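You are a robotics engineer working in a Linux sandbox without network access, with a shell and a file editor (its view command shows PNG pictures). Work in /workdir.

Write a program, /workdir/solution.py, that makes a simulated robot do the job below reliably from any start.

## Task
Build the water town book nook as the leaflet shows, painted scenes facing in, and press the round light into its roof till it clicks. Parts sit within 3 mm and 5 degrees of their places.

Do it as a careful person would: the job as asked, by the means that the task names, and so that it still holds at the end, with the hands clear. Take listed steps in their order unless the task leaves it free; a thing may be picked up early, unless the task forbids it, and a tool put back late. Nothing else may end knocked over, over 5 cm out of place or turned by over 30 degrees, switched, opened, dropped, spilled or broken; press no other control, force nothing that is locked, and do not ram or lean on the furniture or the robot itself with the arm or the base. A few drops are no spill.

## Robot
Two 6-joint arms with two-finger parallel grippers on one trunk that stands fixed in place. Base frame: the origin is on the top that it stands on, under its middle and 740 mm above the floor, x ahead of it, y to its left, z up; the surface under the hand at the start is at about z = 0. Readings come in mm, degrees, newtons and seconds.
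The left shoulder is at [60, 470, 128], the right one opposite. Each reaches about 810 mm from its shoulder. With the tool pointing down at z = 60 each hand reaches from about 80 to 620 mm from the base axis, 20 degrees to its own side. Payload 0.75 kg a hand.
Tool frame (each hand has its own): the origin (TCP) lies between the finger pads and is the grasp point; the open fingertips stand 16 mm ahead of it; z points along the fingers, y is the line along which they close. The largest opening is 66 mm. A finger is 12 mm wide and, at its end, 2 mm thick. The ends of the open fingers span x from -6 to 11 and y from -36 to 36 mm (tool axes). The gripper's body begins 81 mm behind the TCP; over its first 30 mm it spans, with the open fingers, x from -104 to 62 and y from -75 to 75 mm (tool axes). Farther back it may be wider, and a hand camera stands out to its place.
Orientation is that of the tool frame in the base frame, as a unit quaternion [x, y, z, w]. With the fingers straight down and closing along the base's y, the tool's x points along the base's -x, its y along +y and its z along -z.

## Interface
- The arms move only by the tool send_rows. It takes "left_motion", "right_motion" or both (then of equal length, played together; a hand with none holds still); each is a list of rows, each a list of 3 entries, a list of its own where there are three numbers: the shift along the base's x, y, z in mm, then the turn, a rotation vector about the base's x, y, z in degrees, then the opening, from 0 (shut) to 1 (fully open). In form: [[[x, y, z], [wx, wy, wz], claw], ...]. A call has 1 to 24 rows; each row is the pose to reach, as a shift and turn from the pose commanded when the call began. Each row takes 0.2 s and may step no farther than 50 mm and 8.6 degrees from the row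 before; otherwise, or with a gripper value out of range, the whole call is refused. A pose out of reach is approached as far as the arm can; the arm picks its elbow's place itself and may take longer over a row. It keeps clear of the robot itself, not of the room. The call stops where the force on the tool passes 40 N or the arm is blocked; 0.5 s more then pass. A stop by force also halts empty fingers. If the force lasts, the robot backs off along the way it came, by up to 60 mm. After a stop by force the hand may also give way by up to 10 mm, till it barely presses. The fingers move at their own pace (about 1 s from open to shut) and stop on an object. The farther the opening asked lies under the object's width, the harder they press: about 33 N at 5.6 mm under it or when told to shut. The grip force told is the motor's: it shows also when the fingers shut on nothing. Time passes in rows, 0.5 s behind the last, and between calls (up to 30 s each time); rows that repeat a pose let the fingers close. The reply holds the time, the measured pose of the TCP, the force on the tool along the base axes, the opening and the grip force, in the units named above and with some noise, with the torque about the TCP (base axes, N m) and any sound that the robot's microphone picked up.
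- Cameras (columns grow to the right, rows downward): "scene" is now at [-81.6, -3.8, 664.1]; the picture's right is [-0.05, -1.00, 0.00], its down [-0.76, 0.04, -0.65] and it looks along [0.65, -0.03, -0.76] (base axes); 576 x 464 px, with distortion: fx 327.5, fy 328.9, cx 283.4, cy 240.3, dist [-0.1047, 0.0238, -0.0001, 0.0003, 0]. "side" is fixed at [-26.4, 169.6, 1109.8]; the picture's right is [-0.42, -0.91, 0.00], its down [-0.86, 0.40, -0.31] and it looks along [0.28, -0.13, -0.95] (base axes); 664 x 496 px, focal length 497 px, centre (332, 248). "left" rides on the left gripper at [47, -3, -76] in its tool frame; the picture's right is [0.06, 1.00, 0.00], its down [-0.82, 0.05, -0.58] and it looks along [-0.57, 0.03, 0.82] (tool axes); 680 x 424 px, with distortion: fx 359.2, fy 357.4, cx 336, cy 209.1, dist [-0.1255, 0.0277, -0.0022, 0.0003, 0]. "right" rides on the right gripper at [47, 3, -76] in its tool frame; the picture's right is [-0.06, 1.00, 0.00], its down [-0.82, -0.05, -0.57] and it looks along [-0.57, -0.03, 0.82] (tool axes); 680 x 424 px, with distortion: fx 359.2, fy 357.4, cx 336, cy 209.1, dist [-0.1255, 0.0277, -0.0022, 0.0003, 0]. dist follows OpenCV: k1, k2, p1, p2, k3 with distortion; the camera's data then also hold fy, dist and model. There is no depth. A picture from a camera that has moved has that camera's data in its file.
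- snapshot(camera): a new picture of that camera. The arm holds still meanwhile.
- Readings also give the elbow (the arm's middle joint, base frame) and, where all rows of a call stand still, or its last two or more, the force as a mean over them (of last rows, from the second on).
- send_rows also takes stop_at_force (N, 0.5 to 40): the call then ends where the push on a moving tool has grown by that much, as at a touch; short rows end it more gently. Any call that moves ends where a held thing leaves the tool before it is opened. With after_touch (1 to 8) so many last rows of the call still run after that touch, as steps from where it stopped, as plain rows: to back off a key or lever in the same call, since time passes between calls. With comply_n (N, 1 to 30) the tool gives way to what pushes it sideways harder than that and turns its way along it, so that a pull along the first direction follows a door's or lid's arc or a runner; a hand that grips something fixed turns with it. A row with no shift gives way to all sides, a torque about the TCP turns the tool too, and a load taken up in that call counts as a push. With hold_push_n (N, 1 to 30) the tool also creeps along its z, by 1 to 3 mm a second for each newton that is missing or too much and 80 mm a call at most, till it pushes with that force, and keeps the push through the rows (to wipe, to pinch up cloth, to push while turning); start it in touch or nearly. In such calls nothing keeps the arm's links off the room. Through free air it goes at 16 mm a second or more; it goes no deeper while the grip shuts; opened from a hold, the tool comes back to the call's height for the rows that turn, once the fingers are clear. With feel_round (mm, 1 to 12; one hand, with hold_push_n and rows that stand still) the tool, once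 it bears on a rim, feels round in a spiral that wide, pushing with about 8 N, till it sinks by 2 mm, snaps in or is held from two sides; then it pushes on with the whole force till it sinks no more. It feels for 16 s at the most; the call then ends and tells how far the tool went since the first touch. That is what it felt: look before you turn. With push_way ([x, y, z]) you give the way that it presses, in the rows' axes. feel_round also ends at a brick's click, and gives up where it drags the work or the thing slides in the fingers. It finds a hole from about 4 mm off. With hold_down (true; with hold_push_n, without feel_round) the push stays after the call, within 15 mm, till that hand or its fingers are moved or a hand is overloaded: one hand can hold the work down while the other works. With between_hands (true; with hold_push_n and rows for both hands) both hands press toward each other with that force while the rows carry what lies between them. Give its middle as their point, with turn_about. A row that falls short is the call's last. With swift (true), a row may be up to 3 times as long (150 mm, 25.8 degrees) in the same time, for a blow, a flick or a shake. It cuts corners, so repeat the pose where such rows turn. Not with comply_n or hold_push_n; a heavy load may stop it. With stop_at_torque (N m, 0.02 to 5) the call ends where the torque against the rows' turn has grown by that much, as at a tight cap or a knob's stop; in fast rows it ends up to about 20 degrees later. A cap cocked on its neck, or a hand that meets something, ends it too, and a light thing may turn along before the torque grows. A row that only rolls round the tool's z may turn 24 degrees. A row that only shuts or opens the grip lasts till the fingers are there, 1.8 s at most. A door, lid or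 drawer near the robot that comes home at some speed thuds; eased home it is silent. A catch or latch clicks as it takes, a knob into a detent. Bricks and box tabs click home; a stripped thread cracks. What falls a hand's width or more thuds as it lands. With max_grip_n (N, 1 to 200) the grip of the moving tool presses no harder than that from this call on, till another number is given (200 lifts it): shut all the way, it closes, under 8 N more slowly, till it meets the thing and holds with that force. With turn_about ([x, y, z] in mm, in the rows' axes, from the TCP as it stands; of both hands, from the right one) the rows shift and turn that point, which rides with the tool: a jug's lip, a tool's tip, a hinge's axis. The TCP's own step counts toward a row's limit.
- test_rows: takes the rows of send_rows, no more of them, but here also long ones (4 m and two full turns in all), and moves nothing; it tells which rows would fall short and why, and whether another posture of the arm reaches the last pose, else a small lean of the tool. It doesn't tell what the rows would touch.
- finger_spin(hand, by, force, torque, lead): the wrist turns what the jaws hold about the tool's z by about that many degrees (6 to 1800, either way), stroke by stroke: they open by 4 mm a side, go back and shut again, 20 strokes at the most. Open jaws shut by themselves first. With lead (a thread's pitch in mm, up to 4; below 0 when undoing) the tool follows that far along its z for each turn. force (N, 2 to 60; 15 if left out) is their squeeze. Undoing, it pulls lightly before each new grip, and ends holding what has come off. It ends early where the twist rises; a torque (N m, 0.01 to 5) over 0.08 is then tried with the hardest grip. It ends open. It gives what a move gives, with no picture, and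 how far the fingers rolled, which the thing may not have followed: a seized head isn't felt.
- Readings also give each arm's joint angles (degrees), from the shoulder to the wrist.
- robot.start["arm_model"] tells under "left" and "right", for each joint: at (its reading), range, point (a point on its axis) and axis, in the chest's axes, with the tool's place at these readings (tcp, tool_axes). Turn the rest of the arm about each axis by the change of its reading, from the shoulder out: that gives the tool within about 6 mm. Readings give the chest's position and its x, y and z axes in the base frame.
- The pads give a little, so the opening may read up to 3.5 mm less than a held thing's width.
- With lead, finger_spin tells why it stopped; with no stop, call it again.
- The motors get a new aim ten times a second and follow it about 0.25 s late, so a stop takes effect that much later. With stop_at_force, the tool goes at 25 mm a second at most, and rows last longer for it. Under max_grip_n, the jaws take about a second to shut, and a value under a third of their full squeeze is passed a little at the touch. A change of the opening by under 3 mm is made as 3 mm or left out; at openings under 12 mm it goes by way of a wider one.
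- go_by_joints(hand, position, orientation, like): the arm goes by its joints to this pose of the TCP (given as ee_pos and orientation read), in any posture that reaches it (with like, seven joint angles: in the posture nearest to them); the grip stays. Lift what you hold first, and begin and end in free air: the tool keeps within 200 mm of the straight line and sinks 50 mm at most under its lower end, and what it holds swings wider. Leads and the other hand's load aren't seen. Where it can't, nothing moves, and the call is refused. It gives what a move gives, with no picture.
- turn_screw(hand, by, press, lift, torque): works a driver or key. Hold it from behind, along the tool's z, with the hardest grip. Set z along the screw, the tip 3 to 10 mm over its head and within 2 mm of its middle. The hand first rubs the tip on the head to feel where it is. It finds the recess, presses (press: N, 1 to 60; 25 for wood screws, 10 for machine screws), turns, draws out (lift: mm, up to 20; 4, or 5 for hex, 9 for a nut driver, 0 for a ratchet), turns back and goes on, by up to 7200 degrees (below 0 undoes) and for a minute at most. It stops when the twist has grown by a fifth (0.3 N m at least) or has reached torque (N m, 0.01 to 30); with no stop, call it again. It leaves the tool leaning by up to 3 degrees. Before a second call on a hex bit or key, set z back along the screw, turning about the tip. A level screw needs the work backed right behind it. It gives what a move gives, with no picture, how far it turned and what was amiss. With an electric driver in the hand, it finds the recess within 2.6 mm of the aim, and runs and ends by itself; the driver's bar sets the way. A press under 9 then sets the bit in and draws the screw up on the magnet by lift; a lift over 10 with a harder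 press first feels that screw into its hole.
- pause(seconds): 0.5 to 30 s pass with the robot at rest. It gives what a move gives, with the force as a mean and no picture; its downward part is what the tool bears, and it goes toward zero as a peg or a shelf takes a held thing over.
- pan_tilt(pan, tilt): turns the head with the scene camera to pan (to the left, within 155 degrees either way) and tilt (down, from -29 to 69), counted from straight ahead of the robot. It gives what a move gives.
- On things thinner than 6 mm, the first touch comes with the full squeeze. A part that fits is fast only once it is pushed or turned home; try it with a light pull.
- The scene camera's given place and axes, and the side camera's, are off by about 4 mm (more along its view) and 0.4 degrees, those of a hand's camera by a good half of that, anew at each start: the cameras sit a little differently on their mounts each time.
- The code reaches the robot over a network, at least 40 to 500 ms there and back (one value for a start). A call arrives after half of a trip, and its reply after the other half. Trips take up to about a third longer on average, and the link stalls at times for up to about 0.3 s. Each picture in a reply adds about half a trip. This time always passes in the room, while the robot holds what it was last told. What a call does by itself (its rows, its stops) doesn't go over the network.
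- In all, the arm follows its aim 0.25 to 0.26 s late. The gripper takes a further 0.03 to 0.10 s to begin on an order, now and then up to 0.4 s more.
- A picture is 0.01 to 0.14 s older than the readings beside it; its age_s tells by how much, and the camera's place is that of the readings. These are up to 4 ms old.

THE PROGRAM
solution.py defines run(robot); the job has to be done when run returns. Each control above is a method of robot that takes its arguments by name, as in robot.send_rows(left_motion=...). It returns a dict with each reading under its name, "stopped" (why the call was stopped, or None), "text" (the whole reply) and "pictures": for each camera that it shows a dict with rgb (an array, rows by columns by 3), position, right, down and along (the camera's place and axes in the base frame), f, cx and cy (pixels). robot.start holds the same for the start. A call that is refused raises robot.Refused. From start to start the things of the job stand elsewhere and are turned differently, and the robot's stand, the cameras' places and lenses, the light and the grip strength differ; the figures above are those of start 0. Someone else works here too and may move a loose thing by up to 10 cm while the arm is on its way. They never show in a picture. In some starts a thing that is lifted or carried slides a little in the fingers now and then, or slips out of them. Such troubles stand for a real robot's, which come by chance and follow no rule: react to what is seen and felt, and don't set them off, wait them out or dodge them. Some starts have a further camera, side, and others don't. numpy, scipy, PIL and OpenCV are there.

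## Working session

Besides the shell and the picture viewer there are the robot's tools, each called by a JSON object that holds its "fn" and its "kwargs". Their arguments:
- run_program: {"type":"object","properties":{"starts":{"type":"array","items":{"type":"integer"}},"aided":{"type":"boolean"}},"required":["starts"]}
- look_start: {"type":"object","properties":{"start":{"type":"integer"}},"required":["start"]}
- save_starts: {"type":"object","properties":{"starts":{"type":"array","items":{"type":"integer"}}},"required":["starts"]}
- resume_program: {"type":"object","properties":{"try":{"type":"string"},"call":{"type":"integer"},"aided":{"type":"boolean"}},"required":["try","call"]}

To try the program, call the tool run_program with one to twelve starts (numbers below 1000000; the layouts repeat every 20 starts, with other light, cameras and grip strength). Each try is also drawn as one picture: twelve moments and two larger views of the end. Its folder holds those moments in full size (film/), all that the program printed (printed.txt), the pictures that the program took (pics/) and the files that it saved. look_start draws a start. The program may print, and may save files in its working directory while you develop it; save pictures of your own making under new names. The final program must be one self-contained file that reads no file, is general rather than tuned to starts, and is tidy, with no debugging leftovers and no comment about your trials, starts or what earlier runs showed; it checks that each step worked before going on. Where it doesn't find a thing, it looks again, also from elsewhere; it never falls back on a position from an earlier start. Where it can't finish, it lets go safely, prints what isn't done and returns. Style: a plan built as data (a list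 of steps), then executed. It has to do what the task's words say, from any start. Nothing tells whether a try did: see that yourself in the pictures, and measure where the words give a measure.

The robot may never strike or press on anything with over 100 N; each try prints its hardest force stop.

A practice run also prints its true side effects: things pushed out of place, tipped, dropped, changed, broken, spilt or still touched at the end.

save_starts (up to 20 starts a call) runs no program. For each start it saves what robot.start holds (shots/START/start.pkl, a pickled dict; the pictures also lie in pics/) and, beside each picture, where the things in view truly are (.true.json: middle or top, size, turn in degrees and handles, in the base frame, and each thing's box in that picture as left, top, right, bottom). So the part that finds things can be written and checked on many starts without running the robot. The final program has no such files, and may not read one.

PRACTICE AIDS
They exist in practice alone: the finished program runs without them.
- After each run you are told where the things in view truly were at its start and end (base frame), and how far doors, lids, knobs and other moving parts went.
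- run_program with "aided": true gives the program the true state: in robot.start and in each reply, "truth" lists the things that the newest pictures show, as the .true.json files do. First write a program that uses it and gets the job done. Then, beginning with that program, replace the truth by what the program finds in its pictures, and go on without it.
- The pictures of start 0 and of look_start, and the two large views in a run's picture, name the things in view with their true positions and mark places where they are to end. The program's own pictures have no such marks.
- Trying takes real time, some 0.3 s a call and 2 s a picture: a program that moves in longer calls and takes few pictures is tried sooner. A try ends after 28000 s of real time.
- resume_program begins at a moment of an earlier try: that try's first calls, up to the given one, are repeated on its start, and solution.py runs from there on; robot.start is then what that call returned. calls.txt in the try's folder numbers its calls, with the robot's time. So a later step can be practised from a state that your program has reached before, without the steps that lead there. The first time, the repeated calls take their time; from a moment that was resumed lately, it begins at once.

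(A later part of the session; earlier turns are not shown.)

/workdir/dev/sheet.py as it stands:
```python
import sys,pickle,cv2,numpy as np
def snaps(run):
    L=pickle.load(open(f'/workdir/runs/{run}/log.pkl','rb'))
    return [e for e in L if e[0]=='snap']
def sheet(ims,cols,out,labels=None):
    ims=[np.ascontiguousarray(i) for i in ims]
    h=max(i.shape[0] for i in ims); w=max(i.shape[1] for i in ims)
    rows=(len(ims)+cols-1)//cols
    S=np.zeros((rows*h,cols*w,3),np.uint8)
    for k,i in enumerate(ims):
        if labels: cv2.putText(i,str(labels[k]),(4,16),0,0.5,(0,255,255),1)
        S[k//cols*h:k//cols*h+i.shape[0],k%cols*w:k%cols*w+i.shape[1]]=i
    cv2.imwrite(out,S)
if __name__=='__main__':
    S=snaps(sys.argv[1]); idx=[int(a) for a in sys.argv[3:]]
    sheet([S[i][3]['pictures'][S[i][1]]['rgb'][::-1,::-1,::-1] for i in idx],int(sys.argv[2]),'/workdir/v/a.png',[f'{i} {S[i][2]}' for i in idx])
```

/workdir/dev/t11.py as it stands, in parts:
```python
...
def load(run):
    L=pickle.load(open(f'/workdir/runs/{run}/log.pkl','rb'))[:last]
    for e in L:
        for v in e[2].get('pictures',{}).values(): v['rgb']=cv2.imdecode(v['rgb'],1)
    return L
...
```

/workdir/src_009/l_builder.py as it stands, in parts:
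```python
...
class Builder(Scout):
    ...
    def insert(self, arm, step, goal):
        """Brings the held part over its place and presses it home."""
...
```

```bash
cd /workdir && cat src/h_arm.py
```

```text
# ------------------------------------------------------------------ the arms

SHOULDERS = {"left": np.array([60.0, 470, 128]), "right": np.array([60.0, -470, 128])}
MOUNTS = {"left": nudge([46.6, -3, -76, *np.radians([-28.11, -26.45, 83.65])]),
          "right": nudge([46.6, 3, -76, *np.radians([-26.85, -28.52, 90.22])])}
FRICTION = np.array([0.24, 0.15, 0.22, 0.1, 0.1, 0.31]) * DEG  # how far each joint trails its aim
DRAG = np.array([0, 0.065, 0.065, 0, 0, 0]) * DEG  # and how much farther for each N m of the arm's own weight
DROOP = np.array([0, 0.14, 0.16, 0.6, 0.33, 0]) * DEG  # how far it gives under each N m of that weight
SCATTER = np.array([0.07, 0.12, 0.12, 0, 0, 0.15]) * DEG  # how much less sure its angle is when it has moved
STIFFNESS = np.array([43, 265, 227, 78, 37, 10])  # N m for a radian


def weight_on_joints(joints):
    """About the torque (N m) with which the arm's own weight turns each joint."""
    upper, fore, link, tool = chain(np.zeros(3), joints)
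    elbow, wrist = fore[..., :3, 3], link[..., :3, 3]
    hand = 0.009 * 100 * tool[..., :3, 2]
    lower = hand + 0.013 * (wrist - elbow)
    whole = lower + 0.021 * elbow
    return np.stack([(np.cross(moment, -UP) * axis).sum(-1) for moment, axis in (
        (0 * hand, UP), (whole, upper[..., :3, 1]), (lower, fore[..., :3, 1]),
        (hand, fore[..., :3, 2]), (hand, link[..., :3, 1]), (0 * hand, UP))], -1)


class Calibration:
    """How an arm truly stands for given readings, learnt from what its camera sees.

    The values are the joints' offsets, the shoulder's shift, the camera's slip on its mount,
    and how far the joints give under weight.
    """
    DOUBT = np.r_[np.array([1, 0.6, 0.6, 2.2, 2.2, 2.2]) * DEG, 8, 6, 1.2, 2, 2, 2.5,
                  np.array([0.3, 0.3, 0.3, 0.05, 0.08, 0.4]) * DEG]
    NOISE = np.diag(np.r_[np.full(3, 0.5), np.full(3, 0.12 * DEG)] ** 2)

    def __init__(self, hand):
        self.hand = hand
        self.values, self.spread = np.zeros(len(self.DOUBT)), np.diag(self.DOUBT**2)
        self.seen, self.mount_seen = [], None

    def offsets(self, read, values=None):
        values = self.values if values is None else values
        return values[:6] + weight_on_joints(read) * values[[15, 15, 16, 17, 17, 17]]

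    def shoulder(self, values=None):
        return SHOULDERS[self.hand] + (self.values if values is None else values)[6:9]

    def mount(self, values=None):
        return MOUNTS[self.hand] @ nudge((self.values if values is None else values)[9:15])

    def camera(self, read, values=None):
        return chain(self.shoulder(values), read + self.offsets(read, values))[3] @ self.mount(values)

    def misses(self, read, cameras):
        """How the cameras lie off those that the values give, and how that changes with each value."""
        def miss(values):
            off = np.linalg.inv(cameras) @ self.camera(read, values)
            return np.c_[off[:, :3, 3], Rotation.from_matrix(off[:, :3, :3]).as_rotvec()]

        here, steps = miss(self.values), 0.01 * self.DOUBT
        return here, np.stack([miss(self.values + step) - here for step in np.diag(steps)], -1) / steps

    def doubt(self, reads):
        """How far the camera may be off, for each of some readings."""
        slopes = self.misses(reads, self.camera(reads))[1]
        return slopes @ self.spread @ slopes.swapaxes(1, 2) + self.NOISE

    def learn(self, read=None, camera=None):
        """Takes in a camera pose that was found at these readings."""
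        if camera is not None:
            self.seen.append((read, camera.pose, np.linalg.inv(camera.spread + self.NOISE)))
        for _ in range(3):
            normal, pull = np.diag(self.DOUBT**-2), -self.values / self.DOUBT**2
            if self.mount_seen is not None:
                slip, firmness = self.mount_seen
                normal[9:15, 9:15] += firmness
                pull[9:15] += firmness @ (slip - self.values[9:15])
            if self.seen:
                reads, cameras, firmness = map(np.array, zip(*self.seen))
                misses, slopes = self.misses(reads, cameras)
                firmness /= 1 + np.einsum("ni,nij,nj->n", misses, firmness, misses)[:, None, None] / 25
                normal += np.einsum("nia,nij,njb->ab", slopes, firmness, slopes)
                pull -= np.einsum("nia,nij,nj->a", slopes, firmness, misses)
            self.spread = np.linalg.inv(normal)
            self.values = self.values + self.spread @ pull


class Arm:
    """One arm. Joint angles and poses are the true ones, unless they are called read or aimed."""

    def __init__(self, robot, hand, room):
        self.robot, self.hand, self.room = robot, hand, room
        self.calibration = Calibration(hand)
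        self.trim = np.zeros(6)  # what the last moves showed the aim to lack
        self.adrift = True  # whether the aim is only guessed
        self.claw, self.load, self.hold = 1.0, None, None
        self.take_in(robot.start)
        self.aim = chain(SHOULDERS[hand], self.read)[3]
        room.arms[hand] = self

    # What the arm is like

    @property
    def other(self):
        return self.room.arms[OTHER[self.hand]]

    @property
    def shoulder(self):
        return self.calibration.shoulder()

    @property
    def joints(self):
        return self.read + self.calibration.offsets(self.read)

    @property
    def pose(self):
        return self.tool(self.joints)

    def tool(self, joints):
        return chain(self.shoulder, joints)[3]

    def solve(self, tools):
        return solve_joints(self.shoulder, tools)

    def levers(self, point):
        """How a point on the tool shifts and turns as each joint turns."""
        upper, fore, link, tool = chain(self.shoulder, self.joints)[:, :3]
        axes = np.array([UP, upper[:, 1], fore[:, 1], fore[:, 2], link[:, 1], tool[:, 2]])
        pivots = np.array([upper, upper, fore, link, link, link])[..., 3]
        return np.c_[np.cross(axes, point - pivots), axes].T

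    def body(self, joints=None):
        """(shape, pose) of the arm's links and of what it holds."""
        upper, fore, _, tool = chain(self.shoulder, self.joints if joints is None else joints)
        body = [(UPPER_ARM_SHAPE, upper), (FOREARM_SHAPE, fore), (PALM, tool),
                (finger_shape(round(self.opening)), tool)]
        return body + ([(self.load.shape, tool @ self.hold)] if self.load else [])

    def balls(self):
        load = [load_balls(self.load.shape, self.hold)] if self.load else []
        return np.vstack([PALM_BALLS, finger_balls(round(self.opening))] + load)

    def lowest(self, joints):
        balls = self.balls()
        return (carry(self.tool(joints), balls)[..., 2] - balls[:, 3]).min(1)

    def clearance(self, joints, obstacles, care, balls=None):
        """The room left in each posture, for the forearm and the whole hand or some of its balls."""
        _, fore, _, tool = chain(self.shoulder, joints)
        balls = self.balls() if balls is None else balls
        centres = np.concatenate([carry(tool, balls), carry(fore, FOREARM_BALLS)], axis=1)
        room = clearance(obstacles, centres, np.r_[balls[:, 3], FOREARM_BALLS[:, 3]], care)
        outer = carry(np.linalg.inv(fore) @ tool, PALM_BALLS[:-3])
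        outer[..., 2] = np.maximum(outer[..., 2] - FOREARM + 20, 0)
        folded = (np.linalg.norm(outer, axis=-1) - PALM_BALLS[:-3, 3]).min(1) < 36
        return np.where(folded, -1, room)

    # Readings

    def take_in(self, reply):
        reading = frame(Rotation.from_quat(reply[f"{self.hand}_orientation"]).as_matrix(),
                        reply[f"{self.hand}_ee_pos"])
        self.read = solve_joints(SHOULDERS[self.hand], reading)
        self.angles = reply[f"{self.hand}_joint angles"]
        self.opening = reply[f"{self.hand}_gripper_width"]

    # Moving

    def aimed(self, joints, way):
        """The joint angles to aim at, so that soft joints going that way come to rest at these."""
        read = joints - self.calibration.offsets(joints)
        weight = weight_on_joints(read)
        return read - DROOP * weight + (FRICTION + DRAG * np.abs(weight)) * way + self.trim

    def call(self, control, **arguments):
        try:
            reply = control(**arguments)
        except self.robot.Refused as refusal:
            raise Trouble(f"the {self.hand} arm refused: {refusal}") from refusal
        self.room.take_in(reply)
        return reply

    def send(self, aims):
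        """Plays a row of aimed joint angles."""
        poses = list(chain(SHOULDERS[self.hand], np.array(aims))[3])
        rows, last = [], self.aim
        for pose in poses:
            mm, degrees = gap(last, pose)
            count = int(max(mm / 46, degrees / 8)) + 1
            rows += [blend(last, pose, (k + 1) / count) for k in range(count)]
            last = pose
        for first in range(0, len(rows), 24):
            some = rows[first:first + 24]
            motion = [[(pose[:3, 3] - self.aim[:3, 3]).tolist(),
                       Rotation.from_matrix(pose[:3, :3] @ self.aim[:3, :3].T).as_rotvec(degrees=True).tolist(),
                       self.claw] for pose in some]
            reply = self.call(self.robot.send_rows, **{f"{self.hand}_motion": motion})
            self.aim = some[-1]
            astray = gap(self.aim, chain(SHOULDERS[self.hand], self.read)[3])[0] > 70
            if reply["stopped"] or astray or "out of reach" in reply["text"]:
                self.aim, self.adrift = chain(SHOULDERS[self.hand], self.aimed(self.joints, 0))[3], True
                raise Trouble(f"the {self.hand} arm stopped: {reply['stopped'] or 'it falls short of its aim'}")

    def restart(self):
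        """Gives the arm a whole new aim where it stands, so that the aim is known again."""
        aim = chain(SHOULDERS[self.hand], self.aimed(self.joints, 0))[3]
        self.call(self.robot.go_by_joints, hand=self.hand, position=aim[:3, 3].tolist(), like=self.angles,
                  orientation=Rotation.from_matrix(aim[:3, :3]).as_quat().tolist())
        self.aim, self.adrift = aim, False

    def follow(self, path, rest=2):
        """Moves through a row of postures, the first of which is where the arm stands."""
        aims, way = [], np.zeros(6)
        for before, joints in zip(path, path[1:]):
            way = np.clip(way + (joints - before) / (0.05 * DEG), -1, 1)
            aims.append(self.aimed(joints, way))
        self.send(aims + aims[-1:] * rest)

    def margin(self):
        """The room to keep on the way: more while the arm is not yet calibrated."""
        return 20 + 22 / (1 + len(self.calibration.seen) ** 2)

    def travel(self, goal):
        """Goes to a posture by a free route."""
        corners = route(self, goal, self.margin())
        if corners is None:
            raise Trouble(f"the {self.hand} arm finds no free way")
        self.take_route(corners)

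    def take_route(self, corners):
        if self.adrift:
            with contextlib.suppress(Trouble):
                self.restart()
        path, self.trim = [corners[0]], np.zeros(6)
        for start, end in zip(corners, corners[1:]):
            (mm, degrees), swing = gap(*self.tool(np.array([start, end]))), np.abs(end - start).max() / DEG
            count = int(max(mm / 36, degrees / 6.5, swing / 6.5, np.linalg.norm((end - start) * LEVERS) / 60)) + 2
            share = np.linspace(0, 1, count + 1)[1:, None]
            path += list(start + (share - 0.1 * np.sin(2 * np.pi * share)) * (end - start))
        self.follow(np.array(path), rest=3)

    def line(self, start, end, step=8):
        """Joint angles along the straight line between two poses of the tool."""
        mm, degrees = gap(start, end)
        shares = np.linspace(0, 1, int(max(mm / step, 4 * degrees / step)) + 2)
        return self.solve(np.array([frame(blend(start, end, share)[:3, :3],
                                          start[:3, 3] + share * (end - start)[:3, 3]) for share in shares]))

    def glide(self, goal, step=12, rest=2):
        """Moves the tool straight to a pose, by a step a row."""
        path = self.line(self.pose, goal, step)
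        if joint_room(path).min() < -4 or np.abs(np.diff(path, axis=0)).max() > 40 * DEG:
            raise Trouble(f"the {self.hand} arm cannot go straight there")
        self.follow(path, rest)

    def wait(self, seconds=0.5):
        self.call(self.robot.pause, seconds=seconds)

    def stay(self, rows=3):
        self.send([solve_joints(SHOULDERS[self.hand], self.aim)] * rows)

    def open_to(self, width):
        self.claw = float(np.clip(width / FULL_OPENING, 0, 1))
        self.stay()

    def miss(self, goal, point):
        """The shift of a point on the tool, and the turn, that would bring the tool to a pose."""
        move = goal @ inv(self.pose)
        return np.r_[apply(move, point) - point, as_six(move)[3:]]

    def ease(self, aim, rows):
        """Shifts the aim little by little."""
        self.send(list(np.linspace(solve_joints(SHOULDERS[self.hand], self.aim), aim, rows + 1)[1:]) + [aim] * 2)

    def steer(self, goal, point, weights, free=True):
        """One small move towards a pose, with no more joints than it takes. In free air it corrects the trim."""
        levers, miss = weights[:, None] * self.levers(point), weights * self.miss(goal, point)

        def outcome(used):
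            change = np.linalg.lstsq(levers * used, miss, rcond=1e-4)[0] * used
            return ((levers @ change - miss) ** 2).sum() + ((levers * SCATTER * used) ** 2).sum(), change

        _, change = min(map(outcome, itertools.product((0, 1), repeat=6)), key=lambda one: one[0])
        joints = self.joints + change
        if joint_room(joints) < -6 or np.abs(change).max() > 30 * DEG:
            raise Trouble(f"the {self.hand} arm does not reach that far")
        self.ease(self.aimed(joints, np.sign(change)), int(np.linalg.norm(levers @ change) / 3) + 1)
        if free:
            self.trim += np.clip(0.35 * (joints - self.joints) * (change != 0), -0.2 * DEG, 0.2 * DEG)

    def settle(self, goal, point, weights, within, tries=4, free=True):
        """Steers till the tool stands at a pose. The point (in the tool's frame) is the one that matters."""
        for _ in range(tries):
            if np.linalg.norm(weights * self.miss(goal, apply(self.pose, point))) < within:
                break
            self.steer(goal, apply(self.pose, point), weights, free)

    def bear(self, point, newtons):
        """Presses straight down through a point, with no push to the side."""
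        torques = -newtons * self.levers(point)[2] / 1000
        way = np.where(np.abs(torques) > 0.5, np.sign(torques), 0)
        self.ease(self.aimed(self.joints, way) + torques / STIFFNESS, 4)
```

```bash
cd /workdir && cat > dev/roofoff.py <<'E'
import sys,pickle,glob,numpy as np
# roof offset from the plinth over time, in the aided logs
for run in sys.argv[1:]:
    try: L=pickle.load(open(f'/workdir/{run}/log.pkl','rb'))
    except Exception as e: continue
    last={}; clock=0; out=[]; prev=None
    for i,(n,kw,rep,_) in enumerate(L):
        clock=rep.get('clock',clock)
        for t in rep.get('truth',[]): last[t['name']]=np.array([*t['centre'],t['yaw'],t['tilt']])
        if 'snap' in str(rep.get('heard')): out.append('SNAP')
        if 'nook roof' in last and 'nook plinth' in last and any(t['name']=='nook roof' for t in rep.get('truth',[])):
            d=last['nook roof'][:3]-last['nook plinth'][:3]
            if abs(d[:2]).max()<6 and d[2]<168:
                v=tuple(np.round(d[:2],1))
                w=tuple(np.round([last[k][0]-last['nook plinth'][0] for k in ('night sky panel','green side wall','red side wall','moon gate panel')],1))
                if (v,w)!=prev: out.append(f'{clock:.0f}s {v[0]:+g},{v[1]:+g} {[float(a) for a in w]}')
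                prev=(v,w)
    print(run.split('/')[-1],' | '.join(out)); del L
E
python dev/roofoff.py runs/016_* runs/015_* runs/013_*
```

```text
016_start400 1403s -1,-1 [78.0, 0.0, 0.0, -78.0] | 1406s +0,+0 [78.0, 0.0, 0.0, -78.0] | 1408s -1,-1 [78.0, 0.0, 0.0, -78.0] | 1496s -1,+1 [78.0, 0.0, 0.0, -78.0] | 1497s -1,-1 [78.0, 0.0, 0.0, -78.0] | 1500s -1,+0 [78.0, 0.0, 0.0, -78.0] | 1504s -1,-1 [78.0, 0.0, 0.0, -78.0] | 1506s -1,+0 [78.0, 0.0, 0.0, -78.0] | SNAP | 1530s -1,+1 [78.0, 0.0, 0.0, -78.0]
016_start406 1398s +1,-1 [78.0, 0.0, 0.0, -78.0] | 1400s +1,+0 [78.0, 0.0, 0.0, -78.0] | 1490s +1,+2 [78.0, 0.0, 0.0, -78.0] | 1491s +1,-1 [78.0, 0.0, 0.0, -78.0] | 1495s +1,+0 [78.0, 0.0, 0.0, -78.0] | 1501s +1,-1 [78.0, 0.0, 0.0, -78.0] | 1519s +1,+0 [78.0, 0.0, 0.0, -78.0] | 1525s +0,+0 [78.0, 0.0, 0.0, -78.0] | SNAP | 1527s +0,+2 [78.0, 0.0, 0.0, -78.0] | 1529s +0,+0 [77.0, 0.0, -1.0, -78.0]
016_start409 1361s -2,-2 [77.0, 0.0, 0.0, -78.0] | 1363s -1,+1 [78.0, 0.0, 0.0, -78.0] | 1365s -1,-1 [78.0, 0.0, 0.0, -78.0] | 1369s -1,+0 [78.0, 0.0, 0.0, -78.0] | 1371s +0,+0 [78.0, 0.0, 0.0, -78.0] | 1453s -1,+1 [78.0, 0.0, 0.0, -79.0] | 1455s -1,+0 [78.0, 0.0, 0.0, -78.0] | 1456s -1,-1 [78.0, 0.0, 0.0, -78.0] | 1462s +0,+0 [78.0, 0.0, 0.0, -78.0] | SNAP
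016_start410 1312s -1,-1 [78.0, -1.0, -1.0, -78.0] | 1313s +0,+1 [78.0, -1.0, -1.0, -78.0] | 1316s +0,+0 [78.0, -1.0, -1.0, -78.0] | 1396s -1,+3 [77.0, -1.0, -1.0, -79.0] | 1397s +0,-1 [78.0, -1.0, -1.0, -78.0] | 1399s +1,-1 [78.0, 0.0, -1.0, -78.0] | 1400s +1,+0 [78.0, 0.0, -1.0, -78.0] | 1404s +0,+0 [78.0, 0.0, -1.0, -78.0] | 1419s +1,+0 [78.0, 0.0, -1.0, -78.0] | 1421s +0,+1 [78.0, 0.0, -1.0, -78.0] | SNAP | 1423s +0,+3 [77.0, 0.0, -1.0, -79.0] | 1425s +0,-1 [77.0, -1.0, -1.0, -78.0]
016_start413 1220s -1,-1 [78.0, -1.0, 0.0, -78.0] | 1221s +0,+0 [78.0, -1.0, 0.0, -78.0] | 1228s +0,+1 [78.0, -1.0, 0.0, -78.0] | 1296s -1,+3 [77.0, -1.0, -1.0, -79.0] | 1297s -1,+1 [78.0, -1.0, -1.0, -79.0] | 1302s -1,+0 [78.0, -1.0, -1.0, -79.0] | 1304s -1,+1 [78.0, -1.0, -1.0, -79.0] | 1306s -1,+1 [77.0, -1.0, -1.0, -79.0] | 1307s -1,+2 [77.0, -1.0, -1.0, -79.0] | 1309s -1,+1 [77.0, -1.0, -1.0, -79.0] | 1329s -1,+2 [77.0, -1.0, -1.0, -79.0] | 1331s +0,+3 [78.0, 0.0, 0.0, -78.0] | SNAP | 1333s -1,+5 [78.0, 0.0, 0.0, -78.0] | 1334s -1,-1 [78.0, 0.0, 0.0, -78.0]
016_start618 1589s -1,-1 [78.0, -1.0, -1.0, -78.0] | 1590s +0,+1 [78.0, -1.0, -1.0, -78.0] | 1591s -1,+0 [78.0, -1.0, -1.0, -78.0] | 1600s -1,-1 [78.0, -1.0, -1.0, -78.0] | 1681s -2,+1 [77.0, -1.0, -1.0, -79.0] | 1682s -1,+0 [78.0, -1.0, -1.0, -78.0] | 1684s -1,+0 [78.0, -1.0, 0.0, -78.0] | 1690s -1,-1 [78.0, 0.0, 0.0, -78.0] | 1709s -1,+0 [78.0, -1.0, 0.0, -78.0] | SNAP | 1711s -2,+1 [77.0, -1.0, -1.0, -79.0] | 1716s -2,+0 [77.0, -1.0, -1.0, -79.0]
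016_start718 1703s +1,-1 [78.0, 1.0, 0.0, -78.0] | 1705s +1,+0 [78.0, 1.0, 0.0, -78.0] | 1707s +1,-1 [78.0, 1.0, 0.0, -78.0] | 1711s +0,-1 [78.0, 1.0, 1.0, -78.0] | 1713s +0,+0 [78.0, 1.0, 1.0, -78.0] | 1803s -1,+2 [78.0, 1.0, 0.0, -78.0] | 1804s +0,-1 [78.0, 1.0, 0.0, -78.0] | 1836s +0,+0 [78.0, 1.0, 0.0, -78.0] | SNAP | 1841s -1,+2 [78.0, 0.0, 0.0, -78.0] | 1843s -1,+1 [78.0, 0.0, 0.0, -78.0] | 1846s -1,+0 [78.0, 0.0, 0.0, -78.0]
016_start818 1477s +0,-1 [78.0, 0.0, 1.0, -78.0] | 1478s +1,+0 [78.0, 0.0, 1.0, -78.0] | 1480s +2,+0 [79.0, 0.0, 1.0, -77.0] | 1482s +1,+0 [79.0, 0.0, 1.0, -77.0] | 1482s +1,+0 [79.0, 0.0, 0.0, -77.0] | 1484s +1,+0 [78.0, 0.0, 0.0, -78.0] | 1564s +0,+1 [78.0, 0.0, 0.0, -78.0] | 1565s +1,+0 [78.0, 0.0, 0.0, -78.0] | 1567s +1,-1 [78.0, 0.0, 0.0, -78.0] | 1569s +1,+0 [78.0, 0.0, 0.0, -78.0] | 1594s +0,+1 [78.0, 0.0, 0.0, -78.0] | SNAP | 1596s +0,+2 [78.0, 0.0, 0.0, -78.0] | 1598s +0,+1 [78.0, 0.0, 0.0, -78.0]
015_start302 1250s -1,+0 [78.0, 0.0, 0.0, -78.0] | 1253s +0,+1 [78.0, 0.0, 0.0, -78.0] | 1255s +0,+1 [78.0, 0.0, 0.0, -79.0] | 1256s -1,+1 [78.0, 0.0, 0.0, -79.0] | 1258s -1,+1 [78.0, 0.0, 0.0, -78.0] | 1260s +0,+1 [78.0, 0.0, 0.0, -78.0] | 1328s -1,+2 [77.0, 0.0, 0.0, -79.0] | 1330s -1,+1 [78.0, 0.0, 0.0, -79.0] | 1336s -2,+1 [77.0, 0.0, 0.0, -79.0] | 1338s -1,+0 [78.0, 0.0, 0.0, -79.0] | 1357s -1,+1 [77.0, 0.0, 0.0, -79.0] | 1358s -2,+1 [77.0, 0.0, 0.0, -79.0] | 1360s -1,+2 [78.0, 0.0, 1.0, -78.0] | SNAP | 1362s -1,+3 [78.0, 0.0, 0.0, -78.0] | 1364s -1,+0 [78.0, 0.0, 0.0, -78.0]
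015_start305 1850s -2,+0 [77.0, -1.0, 0.0, -79.0] | 1852s +0,+1 [78.0, -1.0, 0.0, -78.0] | 1856s -1,+0 [77.0, -1.0, 0.0, -79.0] | 1861s +0,+0 [78.0, 0.0, 1.0, -77.0] | 1959s -1,+1 [78.0, 0.0, 0.0, -78.0] | 1961s -1,-1 [77.0, -1.0, -1.0, -79.0] | 1965s -1,+0 [77.0, -1.0, -1.0, -79.0] | 1966s +0,+0 [78.0, 0.0, 0.0, -78.0] | 1966s -1,+0 [78.0, 0.0, 0.0, -78.0] | 1970s -1,-1 [78.0, 0.0, 0.0, -78.0] | 1990s -1,+0 [78.0, 0.0, 0.0, -78.0] | SNAP | 2002s -1,+2 [78.0, 0.0, 0.0, -78.0] | 2004s -1,+1 [78.0, 0.0, 0.0, -78.0]
015_start307 1395s -1,-1 [78.0, 0.0, 0.0, -78.0] | 1396s +0,+1 [78.0, 0.0, 0.0, -78.0] | 1482s -1,+1 [78.0, 0.0, 0.0, -78.0] | 1483s +0,+1 [78.0, 0.0, 0.0, -78.0] | 1484s +0,+0 [78.0, 0.0, 0.0, -78.0] | 1490s +0,+1 [78.0, 0.0, 0.0, -78.0] | SNAP | 1513s +0,+2 [78.0, 0.0, 0.0, -78.0] | 1515s +0,+1 [78.0, 0.0, 0.0, -78.0]
015_start311 1526s -1,-2 [78.0, 0.0, 0.0, -78.0] | 1527s +1,-1 [79.0, 0.0, 0.0, -78.0] | 1528s +1,-1 [78.0, 0.0, 0.0, -78.0] | 1532s +1,-2 [78.0, 0.0, 0.0, -78.0] | 1535s +1,-1 [78.0, 0.0, 0.0, -78.0] | 1617s -1,+0 [78.0, 0.0, 0.0, -79.0] | 1619s +0,-1 [78.0, 0.0, 0.0, -78.0] | 1622s +0,+0 [78.0, 0.0, 0.0, -78.0] | 1650s +0,+1 [78.0, 0.0, 0.0, -78.0] | SNAP
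015_start316 1319s +1,+0 [78.0, 0.0, 0.0, -78.0] | 1320s +1,+2 [78.0, 0.0, 0.0, -78.0] | 1321s +0,+2 [78.0, 0.0, 0.0, -78.0] | 1323s +0,+1 [78.0, 0.0, 0.0, -78.0] | 1327s +0,+2 [78.0, 0.0, 0.0, -78.0] | 1328s +0,+1 [78.0, 0.0, 0.0, -78.0] | 1400s -1,+3 [78.0, 0.0, 0.0, -79.0] | 1401s -1,+2 [78.0, 0.0, 0.0, -79.0] | 1402s +0,+1 [78.0, 0.0, 0.0, -78.0] | 1404s +0,+2 [78.0, 0.0, 0.0, -78.0] | 1405s +0,+1 [78.0, 0.0, 0.0, -78.0] | 1423s +0,+0 [78.0, 0.0, 0.0, -78.0] | SNAP | 1429s +0,+1 [78.0, 0.0, 0.0, -78.0] | 1431s +0,+0 [78.0, 0.0, 0.0, -78.0]
015_start318 1684s -1,-2 [78.0, 0.0, 0.0, -78.0] | 1685s +1,-1 [78.0, 0.0, 0.0, -78.0] | 1687s +0,-2 [78.0, 0.0, 0.0, -78.0] | 1692s +0,-1 [78.0, 0.0, 0.0, -78.0] | 1771s -1,-1 [78.0, 0.0, 0.0, -79.0] | 1772s +0,-2 [79.0, 0.0, 0.0, -78.0] | 1773s +1,-2 [79.0, 0.0, 0.0, -78.0] | 1775s +1,-1 [79.0, 0.0, 0.0, -78.0] | 1779s +1,-2 [79.0, 0.0, 0.0, -78.0] | 1798s +1,-1 [79.0, 0.0, 0.0, -78.0] | SNAP | 1802s +0,-1 [79.0, 0.0, 0.0, -78.0]
015_start418 1494s -1,-1 [78.0, -1.0, -1.0, -78.0] | 1495s -1,+0 [78.0, -1.0, -1.0, -78.0] | 1497s -2,-1 [77.0, -1.0, -1.0, -78.0] | 1501s -2,-2 [77.0, -1.0, -1.0, -78.0] | 1503s -2,-1 [77.0, -1.0, -1.0, -78.0] | 1583s -2,+1 [77.0, -1.0, -1.0, -78.0] | 1584s -2,+0 [77.0, -1.0, -1.0, -78.0] | 1588s -2,+1 [77.0, -1.0, -1.0, -78.0] | 1609s -2,+0 [77.0, -1.0, -1.0, -78.0] | 1612s -2,+0 [77.0, -1.0, -1.0, -79.0] | 1617s -2,+1 [77.0, -1.0, -1.0, -79.0] | SNAP | 1619s -2,+3 [77.0, -1.0, -1.0, -79.0] | 1621s -2,-1 [77.0, -1.0, -1.0, -79.0]
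015_start518 2775s +0,+1 [78.0, -1.0, 0.0, -78.0] | 2777s +0,+0 [78.0, -1.0, 0.0, -78.0] | 2783s +0,+1 [78.0, -1.0, 0.0, -78.0] | 2883s +0,+3 [78.0, -1.0, 0.0, -78.0] | 2884s +0,-1 [78.0, -1.0, 0.0, -78.0] | 2886s +0,+0 [78.0, -1.0, 0.0, -78.0] | 2894s +0,+1 [78.0, -1.0, 0.0, -78.0] | SNAP | 2925s +0,+2 [78.0, -1.0, 0.0, -79.0] | 2927s +0,+1 [77.0, -1.0, 0.0, -79.0]
013_start201 1688s +0,+0 [79.0, 0.0, 0.0, -78.0] | 1689s +1,+0 [78.0, 0.0, 0.0, -78.0] | 1691s +0,+0 [78.0, 0.0, 0.0, -78.0] | 1696s +1,+1 [78.0, 0.0, 0.0, -78.0] | 1782s -1,+1 [78.0, 0.0, 0.0, -78.0] | 1784s +0,+0 [78.0, 0.0, 0.0, -78.0] | 1788s +0,+1 [78.0, 0.0, 0.0, -78.0] | 1811s +0,+0 [78.0, 0.0, 0.0, -78.0] | 1816s +0,+1 [78.0, 0.0, 0.0, -78.0] | 1818s +0,+0 [78.0, 0.0, 0.0, -78.0] | 1820s +0,+1 [78.0, 0.0, 0.0, -78.0] | SNAP | 1822s -1,+3 [78.0, 0.0, 0.0, -79.0] | 1824s -1,+2 [78.0, 0.0, 0.0, -79.0] | 1828s -1,+0 [78.0, 0.0, 0.0, -78.0]
013_start204 1609s -2,-3 [78.0, 0.0, 0.0, -78.0] | 1610s -1,+0 [78.0, 0.0, 0.0, -78.0] | 1612s +0,+0 [78.0, 0.0, 0.0, -78.0] | 1614s -1,-1 [78.0, 0.0, 0.0, -78.0] | 1619s +0,-1 [78.0, 0.0, 0.0, -78.0] | 1622s +0,+0 [78.0, 0.0, 0.0, -78.0] | 1712s -2,+1 [78.0, 0.0, 0.0, -78.0] | 1714s -1,+0 [78.0, 0.0, 0.0, -78.0] | 1741s -1,-1 [78.0, 0.0, 0.0, -78.0] | SNAP | 1750s -1,+0 [78.0, 0.0, 0.0, -78.0] | 1752s -1,-1 [78.0, 0.0, 0.0, -78.0] | 1755s -1,+0 [78.0, 0.0, 0.0, -78.0]
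013_start208 1437s +1,-1 [78.0, 0.0, 0.0, -78.0] | 1438s +2,+1 [79.0, 1.0, 1.0, -77.0] | 1442s +2,+0 [79.0, 1.0, 1.0, -77.0] | 1446s +2,+0 [78.0, 1.0, 1.0, -77.0] | 1522s +1,+2 [78.0, 1.0, 1.0, -78.0] | 1524s +1,+1 [78.0, 1.0, 1.0, -78.0] | 1527s +1,+0 [78.0, 1.0, 1.0, -78.0] | 1528s +1,+1 [78.0, 1.0, 1.0, -78.0] | 1537s +1,+0 [78.0, 1.0, 1.0, -78.0] | 1547s +1,+1 [78.0, 1.0, 1.0, -78.0] | 1560s +1,+1 [78.0, 0.0, 1.0, -78.0] | 1562s +1,+1 [78.0, 0.0, 0.0, -78.0] | SNAP
013_start211 2086s -2,-2 [77.0, -1.0, -1.0, -78.0] | 2088s -1,+0 [78.0, -1.0, -1.0, -78.0] | 2091s -2,-2 [77.0, -1.0, -1.0, -79.0] | 2096s -2,-1 [77.0, -1.0, -1.0, -79.0] | 2173s -2,+0 [77.0, -1.0, -1.0, -78.0] | 2175s -2,+0 [77.0, -1.0, -1.0, -79.0] | 2200s -1,+1 [78.0, 0.0, 0.0, -78.0] | SNAP | 2204s -2,+2 [78.0, 0.0, 0.0, -78.0] | 2206s -1,+0 [78.0, 0.0, 0.0, -78.0]
013_start216 1608s -1,-2 [78.0, 0.0, 0.0, -78.0] | 1610s +1,+0 [78.0, 0.0, 0.0, -78.0] | 1613s +0,-1 [78.0, 0.0, 0.0, -78.0] | 1690s -1,+1 [78.0, 0.0, 0.0, -78.0] | 1692s -1,+0 [78.0, 0.0, 0.0, -78.0] | 1693s +0,-1 [78.0, 0.0, 0.0, -78.0] | SNAP | 1720s -1,+0 [78.0, 0.0, 0.0, -78.0] | 1721s +0,+0 [78.0, 0.0, 0.0, -78.0]
013_start217 1344s +2,+0 [78.0, 0.0, 0.0, -78.0] | 1347s +0,+0 [78.0, 0.0, 1.0, -78.0] | 1349s +1,+0 [78.0, 0.0, 1.0, -78.0] | 1433s -1,+1 [78.0, 0.0, 0.0, -78.0] | 1435s +1,+0 [79.0, 0.0, 0.0, -78.0] | 1442s +0,+0 [79.0, 0.0, 0.0, -78.0] | 1444s +0,+1 [78.0, 0.0, 0.0, -78.0] | 1446s +0,+0 [78.0, 0.0, 0.0, -78.0] | 1469s +0,+1 [78.0, 0.0, 0.0, -78.0] | SNAP | 1471s +0,+2 [78.0, 0.0, 0.0, -78.0] | 1472s +0,+1 [78.0, 0.0, 0.0, -78.0]
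013_start218 1292s -2,-1 [77.0, -1.0, -1.0, -78.0] | 1293s -1,+0 [78.0, -1.0, -1.0, -78.0] | 1296s -1,-1 [78.0, -1.0, -1.0, -78.0] | 1298s -2,-2 [77.0, -1.0, -1.0, -79.0] | 1300s -2,-1 [77.0, -1.0, -1.0, -78.0] | 1372s -2,+1 [77.0, -1.0, -1.0, -78.0] | 1373s -2,-1 [77.0, -1.0, -1.0, -78.0] | 1400s -2,+0 [77.0, -1.0, -1.0, -78.0] | SNAP | 1402s -2,+1 [77.0, -1.0, -1.0, -79.0] | 1403s -1,+1 [78.0, 0.0, 0.0, -78.0]
013_start219 1437s -2,-1 [77.0, -1.0, -1.0, -78.0] | 1438s -2,-1 [77.0, 0.0, -1.0, -78.0] | 1440s -1,-1 [78.0, 0.0, -1.0, -78.0] | 1442s -2,-1 [78.0, 0.0, -1.0, -78.0] | 1443s -2,+0 [77.0, -1.0, -1.0, -78.0] | 1532s -2,+4 [77.0, -1.0, -1.0, -78.0] | 1534s -1,+1 [78.0, -1.0, -1.0, -78.0] | 1535s -1,+0 [78.0, -1.0, -1.0, -78.0] | 1564s -1,-1 [78.0, -1.0, -1.0, -78.0] | 1566s -1,+0 [78.0, -1.0, -1.0, -78.0] | SNAP | 1570s -2,+1 [77.0, -1.0, -1.0, -79.0] | 1575s -2,+1 [77.0, -1.0, -1.0, -78.0]
```

```bash
cd /workdir && cat runs/019_start1018/printed.txt; awk '$2>540 && $2<1030 && $4=="snapshot"{printf "%s@%d ",$1,$2}' runs/019_start1018/calls.txt; echo; ls runs/019_start1018/pics/*.png | sed 's/.*\///; s/.png//' | awk -F_ '$1>200 && $1<560' | sort -n | tr '\n' ' '; cat runs/019_start1018/pics/$(ls runs/019_start1018/pics | grep json | sed -n 70p) | head -c 700
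```

```text
bridge: the bridge does not go in
bridge: the cameras do not make out the held bridge
bridge: the cameras do not make out the held bridge
green wall: the cameras do not make out the held green wall
The book nook is built.
207@543 220@573 221@574 225@579 228@589 229@590 246@617 249@629 250@630 270@660 273@670 274@671 293@707 294@707 297@719 298@720 300@725 301@725 307@740 308@740 313@747 316@757 317@758 319@763 320@764 326@776 327@777 330@786 331@787 333@792 334@793 337@797 341@811 342@812 360@842 361@842 364@855 365@855 373@870 374@871 380@896 383@900 404@966 407@970 428@1027 
209_left 210_right 213_left 217_left 218_right 228_left 229_right 235_left 236_right 243_right 247_right 261_left 262_right 266_left 269_left 270_right 288_left 291_left 292_right 313_left 317_left 318_right 338_left 339_right 342_left 343_right 345_left 346_right 352_left 353_right 359_left 362_left 363_right 365_left 366_right 372_left 373_right 377_left 378_right 380_left 381_right 384_left 388_left 389_right 408_left 409_right 412_left 413_right 421_left 422_right 429_left 432_left 454_left 458_left 480_left 483_left 495_right 496_left 501_right 505_right 506_left 516_right 517_left 522_left 523_right 529_left 533_left 547_right 548_left 551_right 554_right 555_left {"position": [420.5, -195.3, 179.5], "right": [0.3357, 0.5522, 0.7631], "down": [0.9404, -0.2435, -0.2375], "along": [0.0546, 0.7973, -0.6011], "f": 359.2, "cx": 336.0, "cy": 209.1, "fy": 357.4, "dist": [-0.1255, 0.0277, -0.0022, 0.0003, 0], "model": "radial", "age_s": 0.025}
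```

```bash
cd /workdir && python - <<'E'
import sys; sys.path.insert(0,'dev')
import cv2
from sheet import sheet
names=['247_right','261_left','262_right','266_left','269_left','270_right','288_left','291_left','292_right','313_left','317_left','318_right']
sheet([cv2.resize(cv2.imread(f'runs/019_start1018/pics/{n}.png')[::-1,::-1],None,fx=.8,fy=.8) for n in names],3,'v/a.png',names)
names=['384_left','388_left','389_right','408_left','409_right','412_left','413_right','421_left','422_right','429_left','432_left','454_left']
sheet([cv2.resize(cv2.imread(f'runs/019_start1018/pics/{n}.png')[::-1,::-1],None,fx=.8,fy=.8) for n in names],3,'v/b.png',names)
E
```

```text
(no output)
```

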